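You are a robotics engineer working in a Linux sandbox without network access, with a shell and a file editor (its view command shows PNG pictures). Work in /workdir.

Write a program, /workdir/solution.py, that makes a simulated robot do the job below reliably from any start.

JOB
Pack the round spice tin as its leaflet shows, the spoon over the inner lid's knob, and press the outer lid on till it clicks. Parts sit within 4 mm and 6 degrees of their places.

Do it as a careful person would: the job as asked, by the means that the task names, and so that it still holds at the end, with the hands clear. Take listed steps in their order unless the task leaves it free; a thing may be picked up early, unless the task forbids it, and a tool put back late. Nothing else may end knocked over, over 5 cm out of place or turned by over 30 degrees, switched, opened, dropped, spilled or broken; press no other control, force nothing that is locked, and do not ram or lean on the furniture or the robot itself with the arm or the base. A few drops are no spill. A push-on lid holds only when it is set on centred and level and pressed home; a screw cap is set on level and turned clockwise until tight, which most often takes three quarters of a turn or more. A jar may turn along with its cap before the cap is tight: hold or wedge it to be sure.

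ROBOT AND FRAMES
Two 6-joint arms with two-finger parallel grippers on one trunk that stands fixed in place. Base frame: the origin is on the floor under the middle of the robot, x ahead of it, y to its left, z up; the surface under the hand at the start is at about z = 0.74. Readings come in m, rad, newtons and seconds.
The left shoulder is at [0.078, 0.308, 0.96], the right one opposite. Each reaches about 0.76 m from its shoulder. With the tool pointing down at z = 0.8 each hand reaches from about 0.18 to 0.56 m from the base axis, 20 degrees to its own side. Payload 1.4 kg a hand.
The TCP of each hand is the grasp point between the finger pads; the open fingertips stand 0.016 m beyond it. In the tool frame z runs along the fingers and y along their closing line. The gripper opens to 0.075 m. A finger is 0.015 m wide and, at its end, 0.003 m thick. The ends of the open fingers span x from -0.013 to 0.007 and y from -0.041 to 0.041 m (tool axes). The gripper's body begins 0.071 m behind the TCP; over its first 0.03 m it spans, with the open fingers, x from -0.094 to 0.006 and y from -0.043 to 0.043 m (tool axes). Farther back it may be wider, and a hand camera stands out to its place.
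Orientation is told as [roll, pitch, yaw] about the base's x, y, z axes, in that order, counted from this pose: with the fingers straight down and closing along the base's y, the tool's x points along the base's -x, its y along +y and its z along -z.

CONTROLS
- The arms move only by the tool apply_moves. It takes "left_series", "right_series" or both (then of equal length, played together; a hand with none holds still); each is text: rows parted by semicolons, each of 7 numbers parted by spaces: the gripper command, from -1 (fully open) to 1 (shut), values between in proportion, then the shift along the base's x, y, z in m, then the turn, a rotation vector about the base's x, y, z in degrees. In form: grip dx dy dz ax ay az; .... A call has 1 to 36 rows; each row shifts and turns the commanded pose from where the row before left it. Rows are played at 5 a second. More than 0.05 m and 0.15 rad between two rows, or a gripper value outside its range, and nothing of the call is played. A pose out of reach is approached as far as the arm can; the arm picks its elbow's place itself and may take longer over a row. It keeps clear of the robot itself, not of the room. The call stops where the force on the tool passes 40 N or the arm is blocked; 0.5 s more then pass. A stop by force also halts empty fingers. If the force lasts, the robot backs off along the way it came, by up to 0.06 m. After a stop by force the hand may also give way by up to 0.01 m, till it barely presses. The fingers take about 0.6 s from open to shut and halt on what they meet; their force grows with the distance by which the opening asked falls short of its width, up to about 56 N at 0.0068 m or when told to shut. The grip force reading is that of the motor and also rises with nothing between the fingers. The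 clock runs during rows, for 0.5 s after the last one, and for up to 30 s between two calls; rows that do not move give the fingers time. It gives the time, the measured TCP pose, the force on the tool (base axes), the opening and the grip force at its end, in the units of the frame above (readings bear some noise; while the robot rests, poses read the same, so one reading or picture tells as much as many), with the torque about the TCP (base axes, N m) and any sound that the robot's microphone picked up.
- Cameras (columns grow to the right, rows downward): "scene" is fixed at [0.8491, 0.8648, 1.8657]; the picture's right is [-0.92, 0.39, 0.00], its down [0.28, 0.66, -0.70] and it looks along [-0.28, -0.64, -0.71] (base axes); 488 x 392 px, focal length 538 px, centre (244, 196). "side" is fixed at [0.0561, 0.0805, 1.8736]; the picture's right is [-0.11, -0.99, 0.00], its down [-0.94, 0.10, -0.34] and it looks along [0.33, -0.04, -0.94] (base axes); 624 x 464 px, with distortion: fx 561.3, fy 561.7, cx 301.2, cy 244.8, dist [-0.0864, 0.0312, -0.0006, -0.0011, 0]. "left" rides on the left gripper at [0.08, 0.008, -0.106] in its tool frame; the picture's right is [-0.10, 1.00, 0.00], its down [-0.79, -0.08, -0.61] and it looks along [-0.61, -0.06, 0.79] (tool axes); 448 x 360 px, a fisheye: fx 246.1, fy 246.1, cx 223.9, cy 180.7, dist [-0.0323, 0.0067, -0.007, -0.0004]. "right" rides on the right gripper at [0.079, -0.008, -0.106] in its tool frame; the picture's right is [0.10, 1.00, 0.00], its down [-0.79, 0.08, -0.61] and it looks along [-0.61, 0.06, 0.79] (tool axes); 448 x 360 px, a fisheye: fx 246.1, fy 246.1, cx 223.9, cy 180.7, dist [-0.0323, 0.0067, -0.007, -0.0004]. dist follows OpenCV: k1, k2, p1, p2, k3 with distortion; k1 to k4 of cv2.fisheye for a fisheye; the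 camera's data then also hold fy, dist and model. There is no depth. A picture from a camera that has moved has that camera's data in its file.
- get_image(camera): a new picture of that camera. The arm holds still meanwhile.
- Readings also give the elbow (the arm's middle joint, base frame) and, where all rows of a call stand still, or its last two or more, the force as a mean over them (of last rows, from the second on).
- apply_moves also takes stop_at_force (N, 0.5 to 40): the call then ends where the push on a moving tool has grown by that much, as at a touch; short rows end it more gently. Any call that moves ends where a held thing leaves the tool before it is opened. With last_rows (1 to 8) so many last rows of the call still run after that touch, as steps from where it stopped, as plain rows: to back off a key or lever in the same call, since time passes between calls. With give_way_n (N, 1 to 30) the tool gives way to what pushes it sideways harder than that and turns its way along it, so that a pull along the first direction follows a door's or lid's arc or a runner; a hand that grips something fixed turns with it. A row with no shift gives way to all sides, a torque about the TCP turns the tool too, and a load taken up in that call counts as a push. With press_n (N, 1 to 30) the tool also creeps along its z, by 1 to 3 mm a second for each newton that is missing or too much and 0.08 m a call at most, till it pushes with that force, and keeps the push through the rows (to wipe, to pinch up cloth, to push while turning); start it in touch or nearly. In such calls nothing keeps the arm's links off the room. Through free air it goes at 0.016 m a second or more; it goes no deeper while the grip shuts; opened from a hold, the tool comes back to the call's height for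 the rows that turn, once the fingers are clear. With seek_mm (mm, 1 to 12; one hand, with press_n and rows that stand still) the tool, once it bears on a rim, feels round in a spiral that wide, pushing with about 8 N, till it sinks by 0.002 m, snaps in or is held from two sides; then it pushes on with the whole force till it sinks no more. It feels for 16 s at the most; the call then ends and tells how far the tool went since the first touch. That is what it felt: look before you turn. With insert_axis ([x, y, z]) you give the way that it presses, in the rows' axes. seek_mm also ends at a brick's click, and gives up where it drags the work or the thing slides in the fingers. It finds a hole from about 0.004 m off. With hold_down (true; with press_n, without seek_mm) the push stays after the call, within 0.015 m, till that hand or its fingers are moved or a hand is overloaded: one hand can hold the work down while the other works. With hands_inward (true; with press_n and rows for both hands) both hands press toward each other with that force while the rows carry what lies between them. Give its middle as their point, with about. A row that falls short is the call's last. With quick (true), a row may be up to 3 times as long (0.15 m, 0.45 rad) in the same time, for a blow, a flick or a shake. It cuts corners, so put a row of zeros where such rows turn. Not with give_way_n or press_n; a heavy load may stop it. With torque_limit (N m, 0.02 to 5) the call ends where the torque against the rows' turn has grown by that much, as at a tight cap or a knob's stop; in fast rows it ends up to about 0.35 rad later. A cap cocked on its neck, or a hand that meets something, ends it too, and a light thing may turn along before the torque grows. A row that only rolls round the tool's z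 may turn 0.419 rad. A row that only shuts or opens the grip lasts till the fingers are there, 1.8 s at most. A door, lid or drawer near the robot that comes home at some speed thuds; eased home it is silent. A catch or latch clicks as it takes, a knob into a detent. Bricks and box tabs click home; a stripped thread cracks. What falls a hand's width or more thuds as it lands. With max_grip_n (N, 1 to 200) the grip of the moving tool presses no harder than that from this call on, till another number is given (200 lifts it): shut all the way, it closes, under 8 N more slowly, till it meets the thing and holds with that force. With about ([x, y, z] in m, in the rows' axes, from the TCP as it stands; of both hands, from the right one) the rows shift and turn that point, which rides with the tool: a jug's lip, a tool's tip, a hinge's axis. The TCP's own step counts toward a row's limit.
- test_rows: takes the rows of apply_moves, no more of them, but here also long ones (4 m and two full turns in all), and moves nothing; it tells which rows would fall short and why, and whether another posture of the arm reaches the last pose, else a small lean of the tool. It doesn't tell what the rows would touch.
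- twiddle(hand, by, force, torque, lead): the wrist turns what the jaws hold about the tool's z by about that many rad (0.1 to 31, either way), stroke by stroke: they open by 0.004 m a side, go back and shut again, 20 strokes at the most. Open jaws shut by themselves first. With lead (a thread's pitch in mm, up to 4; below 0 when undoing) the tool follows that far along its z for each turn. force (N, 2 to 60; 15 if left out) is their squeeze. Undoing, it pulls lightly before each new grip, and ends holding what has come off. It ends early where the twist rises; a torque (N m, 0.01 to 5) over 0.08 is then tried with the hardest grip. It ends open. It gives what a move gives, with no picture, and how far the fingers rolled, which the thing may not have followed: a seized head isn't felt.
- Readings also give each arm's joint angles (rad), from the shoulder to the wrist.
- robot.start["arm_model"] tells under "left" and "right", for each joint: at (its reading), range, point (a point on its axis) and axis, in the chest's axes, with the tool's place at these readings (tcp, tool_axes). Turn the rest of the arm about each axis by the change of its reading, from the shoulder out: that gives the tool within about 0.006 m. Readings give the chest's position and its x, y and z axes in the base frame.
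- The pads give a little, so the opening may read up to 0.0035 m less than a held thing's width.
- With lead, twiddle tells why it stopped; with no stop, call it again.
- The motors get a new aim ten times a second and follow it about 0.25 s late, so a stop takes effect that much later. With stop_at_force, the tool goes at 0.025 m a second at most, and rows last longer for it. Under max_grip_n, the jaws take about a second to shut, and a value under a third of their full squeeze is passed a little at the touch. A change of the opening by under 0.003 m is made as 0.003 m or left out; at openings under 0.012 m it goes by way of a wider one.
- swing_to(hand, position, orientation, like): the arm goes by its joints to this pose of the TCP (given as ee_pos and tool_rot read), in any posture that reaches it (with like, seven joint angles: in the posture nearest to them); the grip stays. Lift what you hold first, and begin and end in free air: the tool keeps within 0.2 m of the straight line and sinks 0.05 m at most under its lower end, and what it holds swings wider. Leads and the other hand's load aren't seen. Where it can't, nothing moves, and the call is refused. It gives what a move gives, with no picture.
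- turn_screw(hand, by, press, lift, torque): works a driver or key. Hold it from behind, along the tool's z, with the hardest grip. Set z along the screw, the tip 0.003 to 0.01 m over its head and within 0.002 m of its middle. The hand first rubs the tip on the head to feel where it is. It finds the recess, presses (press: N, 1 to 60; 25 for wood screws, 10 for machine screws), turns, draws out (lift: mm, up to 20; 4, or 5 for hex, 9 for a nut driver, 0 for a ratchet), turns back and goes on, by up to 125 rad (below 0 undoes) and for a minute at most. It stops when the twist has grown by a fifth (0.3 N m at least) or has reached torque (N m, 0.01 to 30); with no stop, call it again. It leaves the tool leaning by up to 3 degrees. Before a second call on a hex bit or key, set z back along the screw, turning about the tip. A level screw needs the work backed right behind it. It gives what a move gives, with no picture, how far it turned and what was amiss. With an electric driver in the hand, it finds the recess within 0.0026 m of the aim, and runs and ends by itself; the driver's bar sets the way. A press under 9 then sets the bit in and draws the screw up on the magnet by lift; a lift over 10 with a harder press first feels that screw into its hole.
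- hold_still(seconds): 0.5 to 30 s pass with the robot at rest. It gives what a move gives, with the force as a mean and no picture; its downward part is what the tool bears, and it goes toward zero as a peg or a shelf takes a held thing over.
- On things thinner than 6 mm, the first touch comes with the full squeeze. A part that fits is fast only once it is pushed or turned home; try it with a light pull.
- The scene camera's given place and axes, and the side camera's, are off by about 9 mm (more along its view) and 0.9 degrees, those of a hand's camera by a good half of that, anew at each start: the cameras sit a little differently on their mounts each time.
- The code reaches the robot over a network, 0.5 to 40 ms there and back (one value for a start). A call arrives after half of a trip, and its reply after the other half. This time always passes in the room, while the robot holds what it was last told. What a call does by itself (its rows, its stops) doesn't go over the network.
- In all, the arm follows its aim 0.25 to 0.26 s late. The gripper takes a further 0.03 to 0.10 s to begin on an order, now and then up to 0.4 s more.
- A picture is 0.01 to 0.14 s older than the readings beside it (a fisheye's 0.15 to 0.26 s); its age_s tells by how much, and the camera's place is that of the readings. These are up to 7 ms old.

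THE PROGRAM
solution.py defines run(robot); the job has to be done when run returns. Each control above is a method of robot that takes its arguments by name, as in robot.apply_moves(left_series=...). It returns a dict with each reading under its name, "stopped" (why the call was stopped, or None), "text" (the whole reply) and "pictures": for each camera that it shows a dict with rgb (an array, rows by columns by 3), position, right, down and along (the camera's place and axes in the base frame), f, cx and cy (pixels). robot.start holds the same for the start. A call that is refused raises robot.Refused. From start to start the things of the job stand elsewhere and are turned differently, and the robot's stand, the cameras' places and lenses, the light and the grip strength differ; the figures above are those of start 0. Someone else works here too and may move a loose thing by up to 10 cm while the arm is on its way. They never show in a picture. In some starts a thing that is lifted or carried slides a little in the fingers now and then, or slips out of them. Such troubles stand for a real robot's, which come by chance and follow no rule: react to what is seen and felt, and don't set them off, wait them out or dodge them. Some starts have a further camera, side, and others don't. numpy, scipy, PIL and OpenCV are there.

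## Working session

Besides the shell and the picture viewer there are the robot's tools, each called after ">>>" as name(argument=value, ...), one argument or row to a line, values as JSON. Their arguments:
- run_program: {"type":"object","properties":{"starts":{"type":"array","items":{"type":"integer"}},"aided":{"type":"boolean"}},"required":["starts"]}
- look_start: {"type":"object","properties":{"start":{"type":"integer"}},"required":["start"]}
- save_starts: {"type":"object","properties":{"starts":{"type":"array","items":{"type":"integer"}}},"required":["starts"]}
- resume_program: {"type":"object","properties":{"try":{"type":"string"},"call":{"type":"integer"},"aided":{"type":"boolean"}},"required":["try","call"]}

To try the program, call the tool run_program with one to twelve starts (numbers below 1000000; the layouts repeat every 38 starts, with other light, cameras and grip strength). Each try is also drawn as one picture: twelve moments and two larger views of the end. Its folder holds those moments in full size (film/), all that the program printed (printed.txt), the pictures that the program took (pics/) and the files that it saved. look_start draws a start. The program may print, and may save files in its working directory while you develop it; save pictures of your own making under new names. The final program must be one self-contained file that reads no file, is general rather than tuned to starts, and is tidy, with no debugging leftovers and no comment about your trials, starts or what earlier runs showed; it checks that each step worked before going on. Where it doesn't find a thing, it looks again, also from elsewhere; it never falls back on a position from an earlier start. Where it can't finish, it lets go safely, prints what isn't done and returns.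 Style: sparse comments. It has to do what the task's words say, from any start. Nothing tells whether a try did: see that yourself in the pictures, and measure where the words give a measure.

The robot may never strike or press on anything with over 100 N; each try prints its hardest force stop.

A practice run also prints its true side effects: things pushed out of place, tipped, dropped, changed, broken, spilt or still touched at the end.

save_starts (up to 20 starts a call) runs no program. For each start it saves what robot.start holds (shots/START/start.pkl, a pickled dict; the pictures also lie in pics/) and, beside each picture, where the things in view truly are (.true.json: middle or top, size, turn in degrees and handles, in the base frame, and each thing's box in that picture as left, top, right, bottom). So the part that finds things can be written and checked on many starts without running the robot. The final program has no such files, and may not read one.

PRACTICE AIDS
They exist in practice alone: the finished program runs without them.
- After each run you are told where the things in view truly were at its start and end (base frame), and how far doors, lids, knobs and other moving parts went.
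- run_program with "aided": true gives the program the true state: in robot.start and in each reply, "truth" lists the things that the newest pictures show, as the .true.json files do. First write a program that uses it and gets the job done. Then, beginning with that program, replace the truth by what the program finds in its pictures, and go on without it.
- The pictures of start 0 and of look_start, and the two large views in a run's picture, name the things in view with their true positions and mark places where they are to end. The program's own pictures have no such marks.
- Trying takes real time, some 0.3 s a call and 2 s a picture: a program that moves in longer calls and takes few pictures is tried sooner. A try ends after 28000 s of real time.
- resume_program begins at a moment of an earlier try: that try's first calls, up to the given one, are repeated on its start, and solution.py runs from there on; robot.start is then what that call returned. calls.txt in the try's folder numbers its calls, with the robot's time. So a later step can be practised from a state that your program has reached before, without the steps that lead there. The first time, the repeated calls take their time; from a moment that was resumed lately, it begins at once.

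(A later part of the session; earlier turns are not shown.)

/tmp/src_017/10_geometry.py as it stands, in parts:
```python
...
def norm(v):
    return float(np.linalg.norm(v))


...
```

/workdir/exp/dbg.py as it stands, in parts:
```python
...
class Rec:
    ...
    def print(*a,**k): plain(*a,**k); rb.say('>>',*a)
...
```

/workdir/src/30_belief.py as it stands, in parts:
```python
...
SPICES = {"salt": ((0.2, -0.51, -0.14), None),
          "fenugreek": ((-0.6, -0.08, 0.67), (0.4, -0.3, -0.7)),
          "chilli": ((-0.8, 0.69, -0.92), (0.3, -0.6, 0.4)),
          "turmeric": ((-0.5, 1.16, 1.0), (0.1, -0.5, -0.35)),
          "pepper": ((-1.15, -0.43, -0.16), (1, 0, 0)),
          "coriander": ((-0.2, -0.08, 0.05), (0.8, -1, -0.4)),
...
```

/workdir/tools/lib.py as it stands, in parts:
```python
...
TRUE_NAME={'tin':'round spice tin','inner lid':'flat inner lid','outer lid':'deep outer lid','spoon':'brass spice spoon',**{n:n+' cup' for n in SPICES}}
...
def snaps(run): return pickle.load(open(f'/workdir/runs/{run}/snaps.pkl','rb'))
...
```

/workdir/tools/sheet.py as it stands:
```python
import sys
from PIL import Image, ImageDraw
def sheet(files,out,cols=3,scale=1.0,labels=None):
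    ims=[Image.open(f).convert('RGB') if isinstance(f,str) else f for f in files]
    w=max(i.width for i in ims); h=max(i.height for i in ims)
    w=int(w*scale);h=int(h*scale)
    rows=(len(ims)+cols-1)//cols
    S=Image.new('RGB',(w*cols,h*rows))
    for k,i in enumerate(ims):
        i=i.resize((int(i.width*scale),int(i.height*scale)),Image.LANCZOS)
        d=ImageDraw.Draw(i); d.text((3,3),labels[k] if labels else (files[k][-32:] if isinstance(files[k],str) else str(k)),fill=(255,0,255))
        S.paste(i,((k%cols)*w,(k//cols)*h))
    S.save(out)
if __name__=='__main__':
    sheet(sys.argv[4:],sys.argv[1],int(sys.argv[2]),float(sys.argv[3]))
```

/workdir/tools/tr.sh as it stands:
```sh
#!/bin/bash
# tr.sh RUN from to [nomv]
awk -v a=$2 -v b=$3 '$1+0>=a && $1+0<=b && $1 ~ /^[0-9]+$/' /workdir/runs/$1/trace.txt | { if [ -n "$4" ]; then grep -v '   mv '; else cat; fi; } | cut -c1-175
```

```bash
cd /workdir; cat src/00_head.py src/50_view.py src/55_scene.py
```

```text
"""Pack the round spice tin: seven cups, the inner lid, the spoon and the outer lid."""
import collections
import copy
import itertools

import cv2
import numpy as np
from scipy.optimize import linear_sum_assignment
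from scipy.spatial.transform import Rotation

TABLE = 0.74
UP = np.array([0.0, 0.0, 1.0])
DOWN_POSE = np.diag([-1.0, 1.0, -1.0])
SIDE = {"right": 1.0, "left": -1.0}
OPEN = 0.075
FINGERTIP = np.array([0.002, 0.0, 0.016])


# ---------------------------------------------------------------- looking

BEAM_FRONT, BEAM_BOTTOM, BEAM_TOP = 0.169, 0.802, 0.862


def in_sight(picture, camera, points, things):
    """Which points (base frame) a picture from this camera pose can show."""
    C = camera.into(points)
    clear = picture.shows(picture.pixels(C)) & (C[:, 2] > 0.01)
    share = np.clip((BEAM_TOP - points[:, 2]) / np.maximum(camera.p[2] - points[:, 2], 1e-3), 0, 1)
    clear &= points[:, 0] + share * (camera.p[0] - points[:, 0]) > BEAM_FRONT
    for thing in things:
        if thing.known and clear.any():
            clear &= ~thing.hides(points, camera.p)
    return clear


def peaks(points, votes, least, apart, most):
    """Indices of the best votes, no two of them closer than apart."""
    votes, best = votes.copy(), []
    while len(best) < most and len(votes) and votes.max() > least:
        best.append(int(votes.argmax()))
        votes[np.linalg.norm(points - points[best[-1]], axis=1) < apart] = -1
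    return best


class View:
    """One picture of a hand's camera, and the fit of the things' outlines to it."""

    def __init__(self, arm, picture, things):
        self.arm, self.picture, self.things, self.belief = arm, picture, things, arm.belief
        picture.cover_gripper(arm.mount, arm.width)
        self.match, self.share, self.camera = {}, {}, arm.pose @ arm.mount

    def parts(self, things):
        """The pieces of the things' outlines that are in sight."""
        parts, camera = [], self.camera
        for thing in things:
            if thing.known:
                pose, facing, shown = thing.pose, 0, 0
                others = [t for t in self.things if t is not thing and (t.carrier or not t.doubted)]
                for outline in thing.outlines:
                    faces = outline.faces(pose.into(camera.p))
                    clear = faces & in_sight(self.picture, camera, pose.out(outline.points), others)
                    facing, shown = facing + faces.sum() * outline.tells, shown + clear.sum() * outline.tells
                    if clear.sum() >= 6:
                        parts.append((thing, outline.only(clear)))
                self.share[thing] = shown / max(facing, 1)
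        return parts

    def fit(self, parts, start=None, widest=12.0):
        i = self.belief.index(dict.fromkeys(self.arm.keys + [key for thing, _ in parts for key in thing.keys]))
        things = list(dict.fromkeys(thing for thing, _ in parts))

        def poses(x):
            values = self.belief.values(i, x)
            camera = (self.arm.pose_at(values) @ self.arm.mount).inv()
            seen = {thing: camera @ thing.pose_at(values) for thing in things}
            return [seen[thing] for thing, _ in parts]

        fit = Fit(self.picture, [outline for _, outline in parts], poses, self.belief.mean[i],
                  self.belief.covariance[np.ix_(i, i)], None if start is None else start[i], widest)
        fit.index, fit.state = i, self.belief.mean.copy()
        fit.state[i] = fit.x
        fit.matches, fit.weakest, order = {}, {}, np.argsort(-fit.found / (fit.seen + 4))
        for thing in things:
            best = [k for k in order if parts[k][0] is thing and parts[k][1].tells][:thing.shape.telling]
            fit.matches[thing] = fit.found[best].sum() / max(fit.seen[best].sum(), 12)
            fit.weakest[thing] = min(fit.match[best], default=0.0)
        return fit

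    def guesses(self, parts, key):
        """States to start a fit from, where the slot key is too uncertain for the fit to find its way."""
        i = self.belief.slots[key]
        root = np.linalg.cholesky(self.belief.covariance[np.ix_(i, i)])
        draws = np.random.default_rng(0).normal(0, 1.3, (3000, len(i))) @ root.T
        votes = np.zeros(len(draws))

        def seen(thing, change):
            values = self.belief.values(i, self.belief[key] + change)
            return (self.arm.pose_at(values) @ self.arm.mount).inv() @ thing.pose_at(values)

        for thing in dict.fromkeys(thing for thing, _ in parts if key in thing.keys + self.arm.keys):
            here, outlines = seen(thing, 0.0), [outline for t, outline in parts if t is thing]
            twists = draws @ np.array([twist_between(here, seen(thing, step)) for step in np.eye(len(i)) * 1e-4]) * 1e4
            R = Rotation.from_rotvec(twists[:, 3:]).as_matrix() @ here.R
            votes += edge_votes(self.picture, outlines, here.p + twists[:, :3], R, 2.0)
        states = np.tile(self.belief.mean, (3, 1))
        states[:, i] += draws[np.argsort(-votes)[:3]]
        return states

    def learn(self, things, unsure=None, widest=12.0):
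        """Fit what is in sight of these things, and take over what the outlines that match tell."""
        parts = self.parts(things)
        if not parts:
            return
        fits = [self.fit(parts, None, widest)]
        fits += [self.fit(parts, start, 6) for start in (self.guesses(parts, unsure) if unsure else [])]
        fit = max(fits, key=lambda f: f.found.sum() - 0.3 * f.strain)
        self.match.update(fit.matches)
        good = [part for part, match in zip(parts, fit.match) if match > 0.35 and self.confirms(part[0])]
        if good:
            fit = self.fit(good, fit.state, 2)
            self.belief.condition(fit.index, fit.x, fit.covariance)
            self.camera = self.arm.pose @ self.arm.mount

    def confirms(self, thing):
        return self.match.get(thing, 0.0) > 0.45

    def misses(self, thing):
        """The thing should show well and does not."""
        if thing not in self.match or self.confirms(thing):
            return False
        eye = self.camera.p - thing.pose.out(thing.shape.height * UP)
        return self.share[thing] > 0.4 and norm(eye) < 0.42 and unit(eye)[2] > 0.3

    def refit(self, thing, spread):
        """Look for a thing that has shifted by about this spread."""
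        kept = self.belief.mean.copy(), self.belief.covariance.copy(), self.match.get(thing, 0.0), self.camera
        thing.loosen(spread)
        self.learn([thing], thing.name)
        if self.match.get(thing, 0.0) < max(0.6, kept[2] + 0.15):
            self.belief.mean, self.belief.covariance, self.match[thing], self.camera = kept

    def places(self, step, z=TABLE):
        """A grid of the places on the table that the picture shows well enough."""
        camera = self.camera
        x, y = np.meshgrid(np.arange(0.16, 0.86, step), np.arange(-0.60, 0.38, step))
        points = np.stack([x.ravel(), y.ravel(), np.full(x.size, z)], 1)
        ray = camera.p - points
        points = points[(np.linalg.norm(ray, axis=1) < 0.48) & (unit(ray)[:, 2] > 0.58)]
        return points[in_sight(self.picture, camera, points + 0.02 * UP, [])]

    def ground(self, C, z):
        """Where the ray through a point in the camera's frame meets the height z."""
        camera = self.camera
        ray = camera.R @ C
        return camera.p + ray * (z - camera.p[2]) / ray[2]

    def votes(self, outlines, places, yaws, blur):
        camera = self.camera
        R = camera.R.T @ Rotation.from_rotvec(np.multiply.outer(yaws, UP)).as_matrix()
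        return edge_votes(self.picture, outlines, camera.into(places), R, blur)

    def colours(self, points):
        """The colour features of points on a thing, against those of the table around it."""
        def logs(where):
            uv = self.picture.pixels(self.camera.into(where))
            return np.log(sample(self.picture.smooth, uv) + 6) @ FEATURES, self.picture.shows(uv)

        table, shown = logs(at(points.mean(0), TABLE) + np.vstack([circle(r, 0.0, 36) for r in (0.06, 0.09, 0.12)]))
        return logs(points)[0] - np.median(table[shown] if shown.any() else table, axis=0)

    def likeness(self, colour):
        """For each pixel: how like it is to this colour, which is counted against the table's."""
        features, places = np.log(self.picture.smooth + 6) @ FEATURES, self.places(0.02)
        places = places[(places[:, 0] < 0.6) & in_sight(self.picture, self.camera, places, self.things)]
        table = np.median(sample(features, self.picture.pixels(self.camera.into(places))), 0) if len(places) else 0.0
        return np.exp(-(((features - table - colour) / [0.7, 0.42, 0.35]) ** 2).sum(-1))

    def support(self, shape, p, R, blur):
        """How well the edges and colours show a fallen thing, for many poses at once."""
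        p, R = self.camera.into(p), self.camera.R.T @ R
        votes = edge_votes(self.picture, shape.fallen, p, R, blur, turning=True) * (1 + blur) / 2
        return votes + sum(weight * patch_votes(self.picture, patch, self.likeness(colour), p, R)
                           for patch, colour, weight in shape.patches)

    def end_brightness(self, pose):
        """That of the end of a lying cup; if it is hidden, a value between a shaded mouth and a foot."""
        points = pose.out(CUP_MOUTH)
        shown = in_sight(self.picture, self.camera, points, self.things)
        return np.percentile(self.colours(points)[shown, 0], 25) if shown.any() else -0.68

    def spice_colour(self, pose):
        return np.median(self.colours(pose.out(CUP_MOUTH)), 0)

    def shows_spoon(self, pose):
        """Handle and bowl stand out from the table, which shows through the ring."""
        brass = np.vstack([np.linspace([0.015, 0, 0.007], [0.038, 0, 0.007], 8), circle(0.005, 0.012, 8) + [BOWL, 0, 0]])
        brass, hole = (np.linalg.norm(self.colours(pose.out(points)) * [0.5, 1, 1], axis=1)
                       for points in (brass, circle(0.002, 0.004, 6)))
        return np.percentile(brass, 20) > max(0.2, np.median(hole))

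# ---------------------------------------------------------------- finding things

NAMES = ["tin", *SPICES, "inner lid", "spoon", "outer lid"]
COLOUR_SPREAD = np.array([0.25, 0.12, 0.08])


def colour_distances(colour):
    return {name: norm((usual - colour) / COLOUR_SPREAD) for name, (usual, _) in SPICES.items()}


class Scene:
    """Finds the things in the hands' pictures and keeps track of them."""

    def __init__(self, robot):
        self.robot, self.belief = robot, Belief()
        self.arms = {hand: Arm(robot, self.belief, hand) for hand in SIDE}
        self.arms["left"].other, self.arms["right"].other = self.arms["right"], self.arms["left"]
        self.tin, self.inner, self.outer, self.spoon, self.leaflet, self.trial = (
            Thing(self.belief, name, shape) for name, shape in (
                ("tin", TIN), ("inner lid", INNER_LID), ("outer lid", OUTER_LID), ("spoon", SPOON),
                ("leaflet", LEAFLET), ("trial", TIN)))
        self.things, self.cups = [self.tin, self.inner, self.outer, self.spoon], []
        self.spices, self.last_places, self.numbers, self.leaflet_votes = {}, {}, itertools.count(1), 0.0
        # The corners of the rectangle that is known to be table. It grows to take in every part seen on it.
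        self.table = np.array([[0.30, -0.45], [0.56, 0.17]])
        self.pictures = {hand: Picture(robot.start["pictures"][hand]) for hand in SIDE}

    def named(self, name):
        return self.spices.get(name) or next((thing for thing in self.things if thing.name == name), None)

    def get(self, name):
        """The thing of this name, if it is known where it is."""
        thing = self.named(name)
        return thing if thing and thing.known and (thing.carrier or not thing.doubted) else None

    def picture(self, arm):
        self.pictures[arm.hand] = Picture(self.robot.get_image(camera=arm.hand)["pictures"][arm.hand])
        return self.pictures[arm.hand]

    def look(self, arm, search=False):
        picture = self.picture(arm)
        view = View(arm, picture, self.things)
        unsure = [arm.hand] * bool(self.belief.spread(arm.hand)[3:5].max() > 0.03)
        unsure += [thing.name for thing in (self.tin, self.spoon) if thing.known and not thing.turn_known]
        view.learn(self.things, *unsure[:1])
        for thing in sorted(self.things, key=lambda t: t is not self.tin):
            if thing is arm.load and view.match.get(thing, 1) < 0.55:
                view.refit(thing, slack(0.004, 0.004, 0.1, 0.15))
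            elif view.misses(thing):
                view.refit(thing, slack(0.005, yaw=self.turn_spread(thing, 0.01)))
            if view.confirms(thing) or view.misses(thing):
                thing.doubted = view.misses(thing)
                thing.sightings = 0 if thing.doubted else thing.sightings + (view.match[thing] > 0.6)
        if search or any(thing.known and thing.doubted and not thing.carrier for thing in self.things):
            self.find_discs(view)
            self.find_cups(view)
            self.find_spoon(view)
        for cup in self.cups:
            eye = cup.pose.into(view.camera.p) - CUP_HEIGHT * UP
            plain = unit(eye)[2] > 0.55 and norm(eye) > 0.17 and not cup.carrier and not cup.fallen
            if plain and view.confirms(cup) and view.share[cup] > 0.8:
                cup.colours.append((view.spice_colour(cup.pose), view.match[cup] / norm(eye) ** 2))
        self.name_cups()
        for name in filter(self.get, NAMES):
            thing = self.get(name)
            self.last_places[name] = thing.xy
            if thing.sightings > 1 and not thing.carrier and not thing.fallen and view.confirms(thing):
                self.take_in(thing)
        picture.fields = {}
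        return view

    def take_in(self, thing):
        corners = np.vstack([self.table, thing.hull[:, :2]])
        self.table = np.array([corners.min(0), corners.max(0)])

    def grasped(self, arm, thing, grip):
        pose, across = thing.pose, arm.pose.R[:, 1]
        if thing.shape is not SPOON:
            ahead = unit(np.cross(across, pose.R[:, 2]))
            pose = Pose(pose.p, np.stack([ahead, across, np.cross(ahead, across)], 1))
        shift = across * arm.pose.into(pose.out(grip.point))[1]
        thing.put(pose.moved(-shift), [0.0015, 0.001, 0.0015, 0.02, 0.03, 0.15 * (thing.shape is SPOON) + 1e-5],
                  arm, thing.fallen)
        arm.load, arm.held_width = thing, arm.width

    def released(self, arm, z, carrier):
        thing, pose, arm.load = arm.load, arm.load.pose, None
        spread = slack(0.0015 + 0.015 * tilt(pose.R), 0.0004, 0.003, 0.1 * (thing.shape is SPOON))
        thing.put(Pose(at(pose.p, z), rz(bearing(pose.R[:, 0]))), spread, carrier)
        thing.sightings = 0 if carrier else thing.sightings

    def lose(self, thing):
        """It is no longer known where the thing is, and what is packed nearby has to be seen again."""
        place = thing.xy
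        for name in filter(lambda name: self.named(name) is thing, NAMES):
            self.last_places[name] = place
            self.spices.pop(name, None)
        thing.rest = thing.carrier = None
        if thing in self.cups:
            self.forget(thing)
        for other in self.things:
            if other.carrier is self.tin and norm(other.xy - place) < 0.15:
                other.sightings = 0
                other.loosen(slack(0.002, yaw=self.turn_spread(other, 0.002)))

    def in_tin(self, xy):
        return self.tin.known and norm(xy - self.tin.xy) < TIN.radius

    def turn_spread(self, thing, shift):
        """How far a thing may have turned that has shifted so far; nil if it is round and looks the same."""
        if thing.shape is SPOON:
            return 0.15
        return min(3 * shift, 0.15) * any(t.carrier is thing and norm(t.rest.p[:2]) > 0.02 for t in self.things)

    @staticmethod
    def anywhere(thing):
        return slack(0.1, 0.0003, 0.002, 0.3 * (thing.shape is SPOON))

    def wanted(self, view, thing):
        return not thing.carrier and not view.confirms(thing)

    def vacant(self, view, xy, radius):
        """No thing that the picture confirms, or that is being used, stands in the way."""
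        return all(norm(t.pose.out(np.array([x, 0, 0]))[:2] - xy) > r + radius - 0.012
                   for t in self.things if t.known and not self.wanted(view, t) and not isinstance(t.carrier, Arm)
                   for x, r, _, _ in t.shape.solids)

    def attempt(self, view, shape, pose, reach, share=0.5):
        """How well a thing of this shape fits near the pose, if that share of it is in sight."""
        self.trial.shape = shape
        self.trial.put(pose, self.anywhere(self.trial))
        parts = view.parts([self.trial])
        if view.share[self.trial] < share or len(parts) < shape.telling:
            return 0.0
        fit = view.fit(parts, None, reach)
        return (fit.matches[self.trial] + fit.weakest[self.trial]) / 2 - 0.01 * max(fit.strain - 8, 0)

    def accept(self, view, thing, pose, reach):
        if thing is self.tin and thing.known:
            thing.loosen(slack(0.1, yaw=self.turn_spread(thing, norm(pose.p - thing.pose.p))))
            thing.rest = thing.rest.moved(at(pose.p[:2] - thing.xy, 0))
        else:
            thing.put(pose, self.anywhere(thing))
        view.learn([thing], None, reach)
        thing.doubted, thing.sightings = not view.confirms(thing), 1

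    def find_discs(self, view):
        for _ in range(3):
            places, trials = view.places(0.006), []
            discs = [thing for thing in (self.tin, self.inner, self.outer) if self.wanted(view, thing)]
            tops = {thing: thing.shape.outlines[0].points[0, 2] * UP for thing in discs}
            for disc in discs if len(places) else ():
                votes = view.votes([disc.shape.outlines[0].only(np.s_[::3])], places, 0.0, 3.0)
                for ray in view.camera.into(places[peaks(places, votes, 0.08, 0.05, 3)] + tops[disc]):
                    poses = {thing: Pose(view.ground(ray, TABLE + top[2]) - top) for thing, top in tops.items()}
                    trials += [(self.attempt(view, thing.shape, pose, 12), thing, pose)
                               for thing, pose in poses.items() if self.vacant(view, pose.p[:2], 0.085)]
            match, thing, pose = max(trials, key=lambda trial: trial[0], default=(0, None, None))
            if match < 0.7:
                return
            self.accept(view, thing, pose, 12)

    def find_cups(self, view):
        places = view.places(0.003)
        votes = view.votes([round_outline(0.027, 0.042, 20)], places, 0.0, 1.2)
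        for ray in view.camera.into(places[peaks(places, votes, 0.22, 0.04, 12)] + CUP_HEIGHT * UP):
            floor = TABLE + FLOOR * self.in_tin(view.ground(ray, TABLE + CUP_HEIGHT)[:2])
            pose, behind = Pose(at(view.ground(ray, floor + CUP_HEIGHT), floor)), view.ground(ray, floor)
            if not self.vacant(view, pose.p[:2], 0.028):
                continue
            # The foot of a cup behind can look like a rim.
            needed = 0.68 if self.vacant(view, behind[:2], 0.028) else 0.85
            colour = view.spice_colour(pose)
            name, distance = min(colour_distances(colour).items(), key=lambda item: item[1])
            if distance < 4 and self.attempt(view, CUPS[name], pose, 4, 0.6) > needed:
                for old in [c for c in self.cups if self.wanted(view, c) and norm(c.xy - pose.p[:2]) < 0.04]:
                    self.forget(old)
                self.accept(view, self.new_cup(name, colour), pose, 4)

    def new_cup(self, name, colour):
        cup = Thing(self.belief, f"cup {next(self.numbers)}", CUPS[name])
        cup.colours.append((colour, 1.0))
        self.cups.append(cup)
        self.things.append(cup)
        return cup

    def forget(self, cup):
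        self.cups.remove(cup)
        self.things.remove(cup)

    def name_cups(self):
        """Give each spice that is still on the table the cup that suits its colour best."""
        used = {name: cup for name, cup in self.spices.items() if cup.carrier}
        cups = [cup for cup in self.cups if not cup.carrier]
        names = [name for name in SPICES if name not in used]
        cost = np.zeros((len(cups), len(names)))
        for row, cup in zip(cost, cups):
            colours, weights = zip(*cup.colours)
            distance = colour_distances(np.average(colours, 0, weights))
            row[:] = [min(distance[name], 5) ** 2 + 8 / (1 + cup.sightings) for name in names]
        self.spices = {**used, **{names[j]: cups[i] for i, j in zip(*linear_sum_assignment(cost)) if cost[i, j] < 25}}
        for name, cup in self.spices.items():
            cup.shape = CUPS[name]
        for cup in cups:
            if cup.doubted and cup not in self.spices.values():
                self.forget(cup)

    def find_spoon(self, view):
        places = view.places(0.0025)
        if not self.wanted(view, self.spoon) or not len(places):
            return
        votes = view.votes([round_outline(0.0135, 0.011, 14)], places, 0.0, 1.2)
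        ends = [places[k] for k in peaks(places, votes, 0.15, 0.012, 40) if self.vacant(view, places[k, :2], 0.02)]
        if not ends:
            return
        yaws = np.tile(np.radians(np.arange(0, 360, 3.0)), 2 * len(ends))
        rings = np.repeat(ends, 240, 0)
        rings[:, :2] -= along(yaws).T * np.tile(np.repeat([0.0, BOWL], 120), len(ends))[:, None]
        votes = view.votes([SPOON.outlines[k].only(np.s_[::2]) for k in (0, 2, 4, 5)], rings, yaws, 1.2)
        poses = [Pose(rings[k], rz(yaws[k])) for k in peaks(rings, votes, 0.15, 0.02, 3)]
        poses += [pose @ Pose([BOWL, 0, 0], rz(np.pi)) for pose in poses[:1]]
        match, pose = max([(self.attempt(view, SPOON, pose, 4, 0.92), pose) for pose in poses
                           if view.shows_spoon(pose)], key=lambda trial: trial[0], default=(0, None))
        if match > 0.55:
            self.accept(view, self.spoon, pose, 4)

    def find_fallen(self, views, name, xy, reach):
        """The support and the pose, lying or propped up near xy, that these pictures show best."""
        shape, random = CUPS.get(name) or self.named(name).shape, np.random.default_rng(0)
        n, middle = int(4000 + reach ** 2 * 1.2e6), shape.hull.mean(0)
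        standing = [t for t in self.things if t.known and (t.carrier or not t.doubted) and t is not self.named(name)]
        cups = np.reshape([t.hull.mean(0) for t in standing if t in self.cups], (-1, 3))
        # Each guess holds the middle's x and y, the height above the table, the lean about x and y, and the yaw.
        leans = random.uniform(0, 0.5, n)
        if name in SPICES:
            leans = np.where(np.arange(n) % 2, random.uniform(0, 1.9, n), random.choice([1.52] * 7 + [np.pi], n))
        guesses = np.c_[xy + (reach * np.sqrt(random.random(n)) * along(random.uniform(0, 2 * np.pi, n))).T,
                        random.uniform(0, 0.06, n) * (np.arange(n) % 2),
                        (leans * along(random.uniform(0, 2 * np.pi, n))).T, random.uniform(0, 2 * np.pi, n)]
        for blur, kept, spread in ((3.5, 500, 1), (2.5, 150, 0.5), (1.5, 60, 0.25), (1.0, 1, 0)):
            propped = sum(np.linalg.norm(guesses[:, :2] - t.xy, axis=1) < t.shape.radius + shape.radius / 2 for t in standing)
            guesses[:, 2] = np.maximum(guesses[:, 2], 0) * (propped > 0)
            R = (Rotation.from_rotvec(guesses[:, [3, 4, 5]] * [1, 1, 0]) * Rotation.from_rotvec(guesses[:, 5:] * UP)).as_matrix()
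            middles = np.c_[guesses[:, :2], TABLE + guesses[:, 2] - ((shape.hull - middle) @ R[:, 2].T).min(0)]
            votes = np.mean([view.support(shape, middles - R @ middle, R, blur) for view in views], 0)
            votes[(np.linalg.norm(middles[:, None] - cups, axis=2) < 0.036).any(1)] = -1
            best = np.argsort(-votes)[:kept]
            guesses = np.repeat(guesses[best], 6000 // kept, 0)
            guesses += random.normal(0, spread, guesses.shape) * [0.005, 0.005, 0.005, 0.2, 0.2, 0.2]
        return votes[best[0]], Pose(middles[best[0]] - R[best[0]] @ middle, R[best[0]])

    def accept_fallen(self, views, name, pose):
        thing = self.named(name) or self.spices.setdefault(name, self.new_cup(name, SPICES[name][0]))
        if name in SPICES:
            # The ends of a cup have the same outline, but its mouth lies in the shade.
            def brightness(pose):
                return max(views, key=lambda view: unit(pose.into(view.camera.p))[2]).end_brightness(pose)

            flipped = pose @ Pose(0.043 * UP, rx(np.pi))
            pose = min(pose, flipped, key=brightness) if abs(pose.R[2, 2]) < 0.4 else pose
        thing.put(pose, slack(0.002, 0.002, 0.05, 0.05 * (thing.shape is SPOON)), fallen=True)
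        thing.doubted, thing.sightings = False, 2

    def find_leaflet(self, view):
        x, y, yaws = (a.ravel() for a in np.meshgrid(np.arange(0.5, 0.85, 0.008), np.arange(-0.3, 0.3, 0.012),
                                                     np.arange(-0.45, 0.46, 0.04)))
        places = np.stack([x, y, np.full(len(x), TABLE)], 1)
        votes = self.leaflet_votes = self.leaflet_votes + view.votes(LEAFLET.outlines, places, yaws, 2.5)
        if votes.max() > 0.12:
            self.leaflet.put(Pose(places[votes.argmax()], rz(yaws[votes.argmax()])), slack())
```

```bash
cd /workdir; tools/tr.sh 021_start61 276 330; cat tools/lib.py | head -60
```

```text
276   mv land miss [  0.4   0.4   0.6] z 4 Fz 0.7
278   mv release miss [  2.6  -0.0   2.9] z 95 Fz -1.0
279 r release                coria est[ 41.2  42.2   4.5] m1.00/0.94 err[  0.2   0.2   0.5] t0 F[ -1.1   0.6  -1.0] w60.2 0.1s 
279 PLAN cumin right cost 11.7 pitch 25 turned 62 yaw 22 x 0.000 spot None
281   mv travel miss [  2.4   6.7   1.2] z 91 Fz -0.1
282 r check<take<fetch       cumin est[-202.8 249.4   0.5] m1.00/-1.00 err[  0.2   0.4   0.5] t0 F[ -0.7  -2.1  -0.1] w74.9 0.0s 
283   mv take miss [  2.6   1.1   1.9] z 52 Fz 1.0
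284 r check<take<fetch       cumin est[-202.8 249.4   0.6] m0.88/-1.00 err[  0.2   0.4   0.6] t0 F[ -0.8   0.4   1.0] w74.9 0.0s 
285   mv take miss [  3.0  -0.1   2.0] z 37 Fz 1.0
286   mv settle miss [  2.8  -0.2   1.8] z 37 Fz 0.5
287   mv settle miss [  2.0  -0.2   1.7] z 37 Fz -0.9
289   mv take miss [ -3.1  -0.4  -3.3] z 69 Fz -1.2
290 r take<fetch             cumin est[-204.0 246.5  70.1] m1.00/-1.00 tilt0.5 err[ -0.0  -0.5   2.1] t1 F[  0.4   0.0  -1.2] w53.8 0.1s 
291   mv travel miss [ -3.0  -2.9  -2.1] z 65 Fz 0.4
292 r                        cumin est[ 54.3 -19.2  66.0] m1.00/0.87 tilt0.6 err[ -0.7  -0.2   1.0] t1 F[ -0.9  -0.6   0.4] w53.8 0.2s 
293   mv settle miss [ -2.4  -3.4  -2.9] z 58 Fz -0.8
294   mv settle miss [ -1.5  -2.3  -0.9] z 60 Fz -1.4
295   mv settle miss [  0.8  -0.2  -0.3] z 60 Fz -1.0
296 r align<pass_edge        cumin est[ 53.9 -13.8  60.5] m1.00/0.97 tilt0.2 err[ -0.1   0.2   1.5] t0 F[  1.1  -0.4  -1.0] w53.8 0.2s 
297   mv pass_edg miss [  1.7  -0.2  -0.7] z 50 Fz -0.6
298   mv settle miss [ -0.5   1.2   0.6] z 51 Fz -0.6
299   mv settle miss [  0.8   1.0   1.2] z 52 Fz -0.6
300   mv settle miss [ -2.1   0.5  -1.4] z 49 Fz -0.7
301   mv settle miss [  1.3   0.2   0.7] z 51 Fz 0.1
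302 r align<pass_edge        cumin est[ 56.7 -13.6  51.8] m1.00/0.82 tilt0.2 err[ -0.3  -0.6   0.8] t0 F[ -1.3  -0.6   0.1] w53.8 0.2s 
303   mv pass_edg miss [ -0.6   0.8   1.9] z 35 Fz 0.9
304   mv land miss [  1.1  -0.2   0.6] z 9 Fz -0.1
305 r land                   cumin est[ 57.1 -14.8   9.3] m1.00/0.62 tilt0.2 err[  0.1  -0.8   1.3] t0 F[  0.1   0.4  -0.1] w53.8 0.2s 
306   mv land miss [  0.7  -0.4   0.5] z 4 Fz 1.5
308   mv release miss [  0.7   0.8   2.6] z 97 Fz -1.1
309 r release                cumin est[ 56.0 -14.3   4.5] m1.00/0.84 err[ -0.0  -0.3   0.5] t0 F[ -0.3  -0.8  -1.1] w59.8 0.5s 
309 NUDGE coriander [  4.8  -6.1  -0.3]
311   mv travel miss [  3.4   4.6   2.8] z 83 Fz -0.1
312 r nudge<nudge<tidy       coria est[ 35.4  47.6   4.4] m0.90/0.68 err[  0.4  -0.4   0.4] t0 F[ -2.8  -1.4  -0.1] w21.6 0.2s 
313   mv settle miss [  3.1  -1.3   2.6] z 55 Fz 0.5
314   mv settle miss [ -2.3  -1.3   1.4] z 53 Fz -0.5
315   mv settle miss [  1.8  -1.0   1.3] z 41 Fz 1.6
316   mv settle miss [ -0.5  -0.8  -0.9] z 39 Fz -0.5
318   mv settle miss [ -1.9   2.1  -1.3] z 39 Fz 1.6
319   mv settle miss [ -0.4   0.4  -1.1] z 39 Fz 0.5
321   mv nudge miss [ -0.8  -0.7  -1.1] z 88 Fz -0.9
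322 r nudge<nudge<tidy       coria est[ 39.5  42.1   4.4] m0.96/0.72 err[ -0.5   0.1   0.4] t0 F[  0.0  -0.3  -0.9] w21.6 0.2s 
322 PLAN inner lid right cost 2.3 pitch 20 turned -2 yaw 26 x 0.000 spot None
324   mv travel miss [  0.3   0.3  -1.3] z 69 Fz 0.6
325 r check<take<fetch       inner est[-178.6 -233.1   0.7] m1.00/0.80 err[  2.4   0.9   0.7] t0 F[  0.0  -0.5   0.6] w41.5 0.2s 
326   mv take miss [ -0.2  -0.6  -1.4] z 29 Fz 1.0
327 r check<take<fetch       inner est[-178.6 -233.1   0.7] m0.99/0.96 err[  2.4   0.9   0.7] t0 F[  0.3  -0.2   1.0] w41.5 0.2s 
328   mv take miss [ -0.3  -0.4  -0.7] z 8 Fz 0.5
330   mv take miss [  1.2   0.1   3.8] z 76 Fz -1.1
import glob,pickle,json,sys,time,os
for _f in sorted(glob.glob('/workdir/src/[0-8]*.py')): exec(compile(open(_f).read(),_f,'exec'))
np.set_printoptions(precision=2,suppress=True,linewidth=200)
sys.path.insert(0,'/workdir/tools')
from sheet import sheet
from PIL import Image
def read_pose(r,h): return Pose(r[h+'_ee_pos'],Rotation.from_euler('xyz',r[h+'_tool_rot']).as_matrix()@DOWN_POSE)
def start(s): return pickle.load(open(f'/workdir/shots/{s}/start.pkl','rb'))
def truth(s):
    T={}
    for f in glob.glob(f'/workdir/shots/{s}/pics/*.true.json'):
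        for t in json.load(open(f))['things']: T[t['name']]=t
    return T
TRUE_NAME={'tin':'round spice tin','inner lid':'flat inner lid','outer lid':'deep outer lid','spoon':'brass spice spoon',**{n:n+' cup' for n in SPICES}}
def canvas(pic,k=2,mask=False):
    im=pic.rgb.copy()
    if mask: im[pic.free==0]=im[pic.free==0]*.6+[0,0,90]
    return cv2.resize(im.astype(np.uint8),None,fx=k,fy=k,interpolation=cv2.INTER_CUBIC)
def dots(im,uv,k=2,col=(255,0,255)):
    for u,v in (uv+.5)*k-.5:
        if 0<=u<im.shape[1]-1 and 0<=v<im.shape[0]-1: im[int(v):int(v)+2,int(u):int(u)+2]=col
def overlay(view,k=2):
    im=canvas(view.picture,k); cam=view.camera
    for t,o in view.parts(view.things): dots(im,view.picture.pixels(cam.into(t.pose.out(o.points))),k,(255,0,255) if view.match.get(t,0)>.45 else (0,255,255))
    return Image.fromarray(im)
class Dummy:
    def __init__(s,st): s.start=st
SHAPES=lambda: {'tin':TIN,'inner lid':INNER_LID,'outer lid':OUTER_LID,'spoon':SPOON,**CUPS}
def restore(sn):
    B=Belief(); B.mean,B.covariance,B.slots=sn['mean'].copy(),sn['cov'].copy(),dict(sn['slots'])
    A={}
    for h in SIDE:
        a=A[h]=Arm.__new__(Arm); a.belief,a.hand,a.keys,a.q,a.lag,a.width,a.mount,a.load=B,h,[h],sn['q'],sn['lag'],sn['width'],Pose(*sn['mount']),None
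    T={n:Thing(B,n,s) for n,s in SHAPES().items()}
    for n,(p,R,c) in sn['things'].items():
        T[n].rest=Pose(p,R); T[n].carrier=A.get(c) or T.get(c)
        if c in A: A[c].load=T[n]
    return View(A[sn['h']],Picture(sn['data']),list(T.values())),T
def snaps(run): return pickle.load(open(f'/workdir/runs/{run}/snaps.pkl','rb'))
def true_pose(n,tr):
    yaw=np.radians(tr['yaw']) if n=='spoon' else 0.
    return Pose(at(np.array(tr['centre'][:2])-.0285*(n=='spoon')*along(yaw),tr['foot_top_z'][0]),rz(yaw))
class Lazy(Picture):
    last=[None]
    def __getattr__(s,n):
        if n not in('rgb','smooth','level'): raise AttributeError(n)
        if s.last[0] is not s: rgb=s.rgb8.astype(np.float32); s.last[:]=[s,dict(rgb=rgb,smooth=cv2.GaussianBlur(rgb,(0,0),.7),level=cv2.GaussianBlur(rgb,(0,0),3.)+14)]
        return s.last[1][n]
def anch(pattern='*'):
    D=[]
    for f in sorted(glob.glob(f'/tmp/anch_{pattern}.pkl')):
        for i,d in enumerate(pickle.load(open(f,'rb'))):
            p=Lazy.__new__(Lazy); p.__dict__=d['pic']; d['pic']=p; d['cam']=Pose(*d['cam']); d['id']=f[10:-4]+':%d'%i; D.append(d)
    return D
def world(d):
    B=Belief(); W={}
    for n,s in SHAPES().items():
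        if TRUE_NAME[n] in d['T']: W[n]=Thing(B,n,s); W[n].put(true_pose(n,d['T'][TRUE_NAME[n]]),slack())
    return W
def unwrap(d,W,n,radii,z,k=180):
```

```bash
cd /workdir/tools; export OMP_NUM_THREADS=1 OPENBLAS_NUM_THREADS=1; sed -n 60,120p lib.py; cat > t_packed.py <<'E'
from lib import *
run=sys.argv[1]; a,b=int(sys.argv[2]),int(sys.argv[3])
for sn in snaps(run):
    if a<=sn['call']<=b:
        A=sn['after']; tin=A['tin'][0]; tt=np.array(sn['truth'][TRUE_NAME['tin']]['centre'])
        out=''
        for n in SPICES:
            if n in A and norm((A[n][0]-tin)[:2])<.08:
                tr=np.array(sn['truth'][TRUE_NAME[n]]['centre'])
                out+=' %s t[%3.0f %3.0f] e[%4.1f %4.1f]%s m%4.2f'%(n[:3],*((tr-tt)[:2]*1000),*(((A[n][0]-tin)-(tr-tt))[:2]*1000),'' if TRUE_NAME[n] in sn['fresh'] else '*',A[n][2] if A[n][2] is not None else -1) if n in sys.argv[4:] else ''
        print(sn['call'],sn['tag'][:10].ljust(10),out)
E
python3 t_packed.py 021_start61 250 340 turmeric pepper coriander cumin salt
```

```text
def unwrap(d,W,n,radii,z,k=180):
    """picture sampled on circles of the thing"""
    P=np.stack([circle(r,z,k) for r in radii]); return sample(d['pic'].rgb,d['pic'].pixels(d['cam'].into(W[n].pose.out(P))))
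def crop(d,p,size,k=4):
    C=d['cam'].into(p); uv=d['pic'].pixels(C); h=max(12,size/norm(C)*246); M=np.array([[2*h/200,0,uv[0]-h],[0,2*h/200,uv[1]-h]])
    return cv2.warpAffine(d['pic'].rgb,M,(200,200),flags=cv2.INTER_CUBIC|cv2.WARP_INVERSE_MAP).clip(0,255).astype(np.uint8),M
SH={'tin':TIN,'cup':CUPS['cumin'],'white':CUPS['salt'],**CUPS,'inner':INNER_LID,'outer':OUTER_LID,'spoon':SPOON,'leaflet':LEAFLET}
_logs={}
def log(run):
    if run not in _logs: _logs[run]=pickle.load(open(f'/workdir/runs/{run}/log.pkl','rb'))
    return _logs[run]
_pics={}
def reply(run,call):
    L=log(run)
    if run not in _pics:
        fs=sorted((f for f in glob.glob(f'/workdir/runs/{run}/pics/*.png') if not os.path.basename(f).startswith('000')),key=lambda f:int(os.path.basename(f).split('_')[0]))
        cs=[i for i,l in enumerate(L) if i and l[2].get('pictures')]; assert len(fs)>=len(cs),(len(fs),len(cs)); _pics[run]=dict(zip(cs,fs[len(fs)-len(cs):]))
    r=dict(L[call][2]); r['pictures']={c:{**p,'rgb':np.array(Image.open(_pics[run][call] if call else f'/workdir/runs/{run}/pics/000_{c}.png').convert('RGB'))} for c,p in r['pictures'].items()}; return r
class Replay:
    def __init__(s,st): s.start=st
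    def get_image(s,camera): return s.reply
def scene_of(run,sn):
    rb=Replay(reply(run,0)); S=Scene(rb); B=S.belief; B.mean,B.covariance,B.slots=sn['mean'].copy(),sn['cov'].copy(),dict(sn['slots']); rb.reply=reply(run,sn['call']); by=dict(S.arms); by.update({t.name:t for t in S.things+[S.leaflet]})
    for d in sn['things']:
        if d['key'] not in by: c=by[d['key']]=Thing(B,d['key'],SH[d['shape']]); S.cups.append(c); S.things.append(c)
    for d in sn['things']:
        t=by[d['key']]; t.rest=d['rest'] and Pose(*d['rest']); t.carrier=by.get(d['carrier']); t.fallen=d.get('fallen',False); t.doubted,t.sightings,t.colours=d['doubted'],d['sightings'],list(d['colours'])
        if d['name'] in SPICES: S.spices[d['name']]=t; t.shape=CUPS[d['name']]
    for h,d in sn['arms'].items():
        a=S.arms[h]; a.q,a.lag,a.width,a.mount,a.reading,a.load=d['q'],d['lag'],d['width'],Pose(*d['mount']),Pose(*d['reading']),by.get(d['load']); a.target=a.pose
    S.numbers=itertools.count(1000); return S,S.arms[sn['hand']]
def snap(run,call): return next(s for s in snaps(run) if s['call']>=call)
252 release     sal t[ -1  -1] e[ 0.2  0.5] m1.00 tur t[-57  15] e[-0.1  0.2] m1.00 pep t[-16  57] e[ 0.5 -0.1] m1.00
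255 check<take  sal t[ -1  -1] e[ 0.2  0.5] m-1.00 tur t[-57  15] e[-0.1  0.2] m-1.00 pep t[-16  57] e[ 0.5  0.1] m0.94
257 check<take  sal t[ -1  -1] e[ 0.2  0.5] m-1.00 tur t[-57  15] e[-0.1  0.2] m-1.00 pep t[-16  57] e[ 0.5  0.1] m1.00
263 take<fetch  sal t[ -1  -1] e[ 0.2  0.5] m-1.00 tur t[-57  15] e[-0.1  0.2] m-1.00 pep t[-16  57] e[ 0.5  0.2] m1.00
265             sal t[ -1  -1] e[ 0.1  0.5] m0.97 tur t[-57  15] e[-0.1  0.2] m-1.00 pep t[-16  57] e[ 0.4  0.3] m1.00 cor t[ 43  38] e[ 0.1  0.3] m1.00
269 align<pass  sal t[ -1  -1] e[ 0.1  0.5] m0.97 tur t[-57  15] e[-0.1  0.2] m0.83 pep t[-16  57] e[ 0.4  0.3] m0.98 cor t[ 38  39] e[-0.2 -0.4] m1.00
272 align<pass  sal t[ -1  -1] e[ 0.1  0.5] m0.94 tur t[-57  15] e[-0.1  0.2] m1.00 pep t[-16  57] e[ 0.4  0.3] m1.00 cor t[ 40  40] e[-0.0 -0.2] m1.00
275 land        sal t[ -1  -1] e[ 0.2  0.5] m0.88 tur t[-57  15] e[-0.1  0.2] m1.00 pep t[-16  57] e[ 0.5  0.3] m1.00 cor t[ 41  41] e[-0.1 -0.4] m1.00
279 release     sal t[ -1  -1] e[ 0.1  0.5] m0.96 tur t[-57  15] e[-0.1  0.2] m-1.00 pep t[-16  57] e[ 0.5  0.3] m0.98 cor t[ 41  42] e[ 0.2  0.2] m1.00
282 check<take  sal t[ -1  -1] e[ 0.1  0.5] m-1.00 tur t[-57  15] e[-0.1  0.2] m-1.00 pep t[-16  57] e[ 0.4  0.3] m-1.00 cor t[ 41  42] e[ 0.2  0.2] m-1.00
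284 check<take  sal t[ -1  -1] e[ 0.1  0.5] m-1.00 tur t[-57  15] e[-0.1  0.2] m-1.00 pep t[-16  57] e[ 0.4  0.3] m-1.00 cor t[ 41  42] e[ 0.2  0.2] m-1.00
290 take<fetch  sal t[ -1  -1] e[ 0.1  0.5] m-1.00 tur t[-57  15] e[-0.1  0.2] m-1.00 pep t[-16  57] e[ 0.4  0.3] m-1.00 cor t[ 41  42] e[ 0.2  0.2] m-1.00
292             sal t[ -1  -1] e[ 0.1  0.5] m0.77 tur t[-57  15] e[-0.1  0.2] m1.00 pep t[-16  57] e[ 0.4  0.3] m0.98 cor t[ 41  42] e[ 0.3  0.2] m0.91 cum t[ 55 -19] e[-0.7 -0.2] m1.00
296 align<pass  sal t[ -1  -1] e[ 0.2  0.5] m0.81 tur t[-57  15] e[-0.1  0.2] m1.00 pep t[-16  57] e[ 0.4  0.3] m0.98 cor t[ 41  42] e[ 0.3  0.1] m0.97 cum t[ 54 -14] e[-0.1  0.2] m1.00
302 align<pass  sal t[ -1  -1] e[ 0.2  0.5] m0.81 tur t[-57  15] e[-0.1  0.2] m1.00 pep t[-16  57] e[ 0.4  0.3] m1.00 cor t[ 41  42] e[ 0.3  0.1] m0.85 cum t[ 57 -13] e[-0.3 -0.6] m1.00
305 land        sal t[ -1  -1] e[ 0.2  0.5] m0.81 tur t[-57  15] e[-0.1  0.2] m1.00 pep t[-16  57] e[ 0.4  0.3] m1.00 cor t[ 41  42] e[ 0.3  0.1] m0.84 cum t[ 57 -14] e[ 0.1 -0.8] m1.00
309 release     sal t[ -1  -1] e[ 0.2  0.5] m0.86 tur t[-57  15] e[-0.1  0.2] m1.00 pep t[-19  56] e[ 0.9 -0.1] m1.00 cor t[ 35  48] e[ 0.7 -0.3] m0.93 cum t[ 56 -14] e[-0.0 -0.3] m1.00
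312 nudge<nudg  sal t[ -1  -1] e[ 0.2  0.5] m0.97 tur t[-57  15] e[-0.1  0.2] m0.50 pep t[-19  56] e[ 0.9  0.2] m0.96 cor t[ 35  48] e[ 0.4 -0.4] m0.90 cum t[ 56 -14] e[ 0.1 -0.1] m1.00
322 nudge<nudg  sal t[ -1  -1] e[ 0.2  0.5] m1.00 tur t[-57  15] e[-0.1  0.2] m1.00 pep t[-19  56] e[ 0.8  0.2] m0.98 cor t[ 40  42] e[-0.5  0.1] m0.96 cum t[ 56 -14] e[ 0.1 -0.0] m1.00
325 check<take  sal t[ -1  -1] e[ 0.2  0.5] m0.75 tur t[-57  15] e[-0.1  0.2] m0.90 pep t[-19  56] e[ 0.7  0.2] m0.79 cor t[ 40  42] e[-0.6  0.2] m0.75 cum t[ 56 -14] e[ 0.1  0.0] m1.00
327 check<take  sal t[ -1  -1] e[ 0.2  0.5] m0.60 tur t[-57  15] e[-0.1  0.2] m0.68 pep t[-19  56] e[ 0.7  0.2] m0.92 cor t[ 40  42] e[-0.5  0.2] m0.60 cum t[ 56 -14] e[ 0.0  0.0] m0.76
331 take<fetch  sal t[ -1  -1] e[ 0.2  0.5] m0.73 tur t[-57  15] e[-0.1  0.2] m0.93 pep t[-19  56] e[ 0.7  0.1] m0.90 cor t[ 40  42] e[-0.5  0.2] m0.65 cum t[ 56 -14] e[ 0.1  0.0] m0.85
333             sal t[ -1  -1] e[ 0.2  0.5] m-1.00 tur t[-57  15] e[-0.1  0.2] m-1.00 pep t[-19  56] e[ 0.7  0.1] m-1.00 cor t[ 40  42] e[-0.5  0.2] m-1.00 cum t[ 56 -14] e[ 0.0  0.0] m-1.00
338 align<pass  sal t[ -1  -1] e[ 0.2  0.5] m-1.00 tur t[-57  15] e[-0.1  0.2] m-1.00 pep t[-19  56] e[ 0.7  0.1] m-1.00 cor t[ 40  42] e[-0.5  0.2] m-1.00 cum t[ 56 -14] e[ 0.0  0.0] m-1.00
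```

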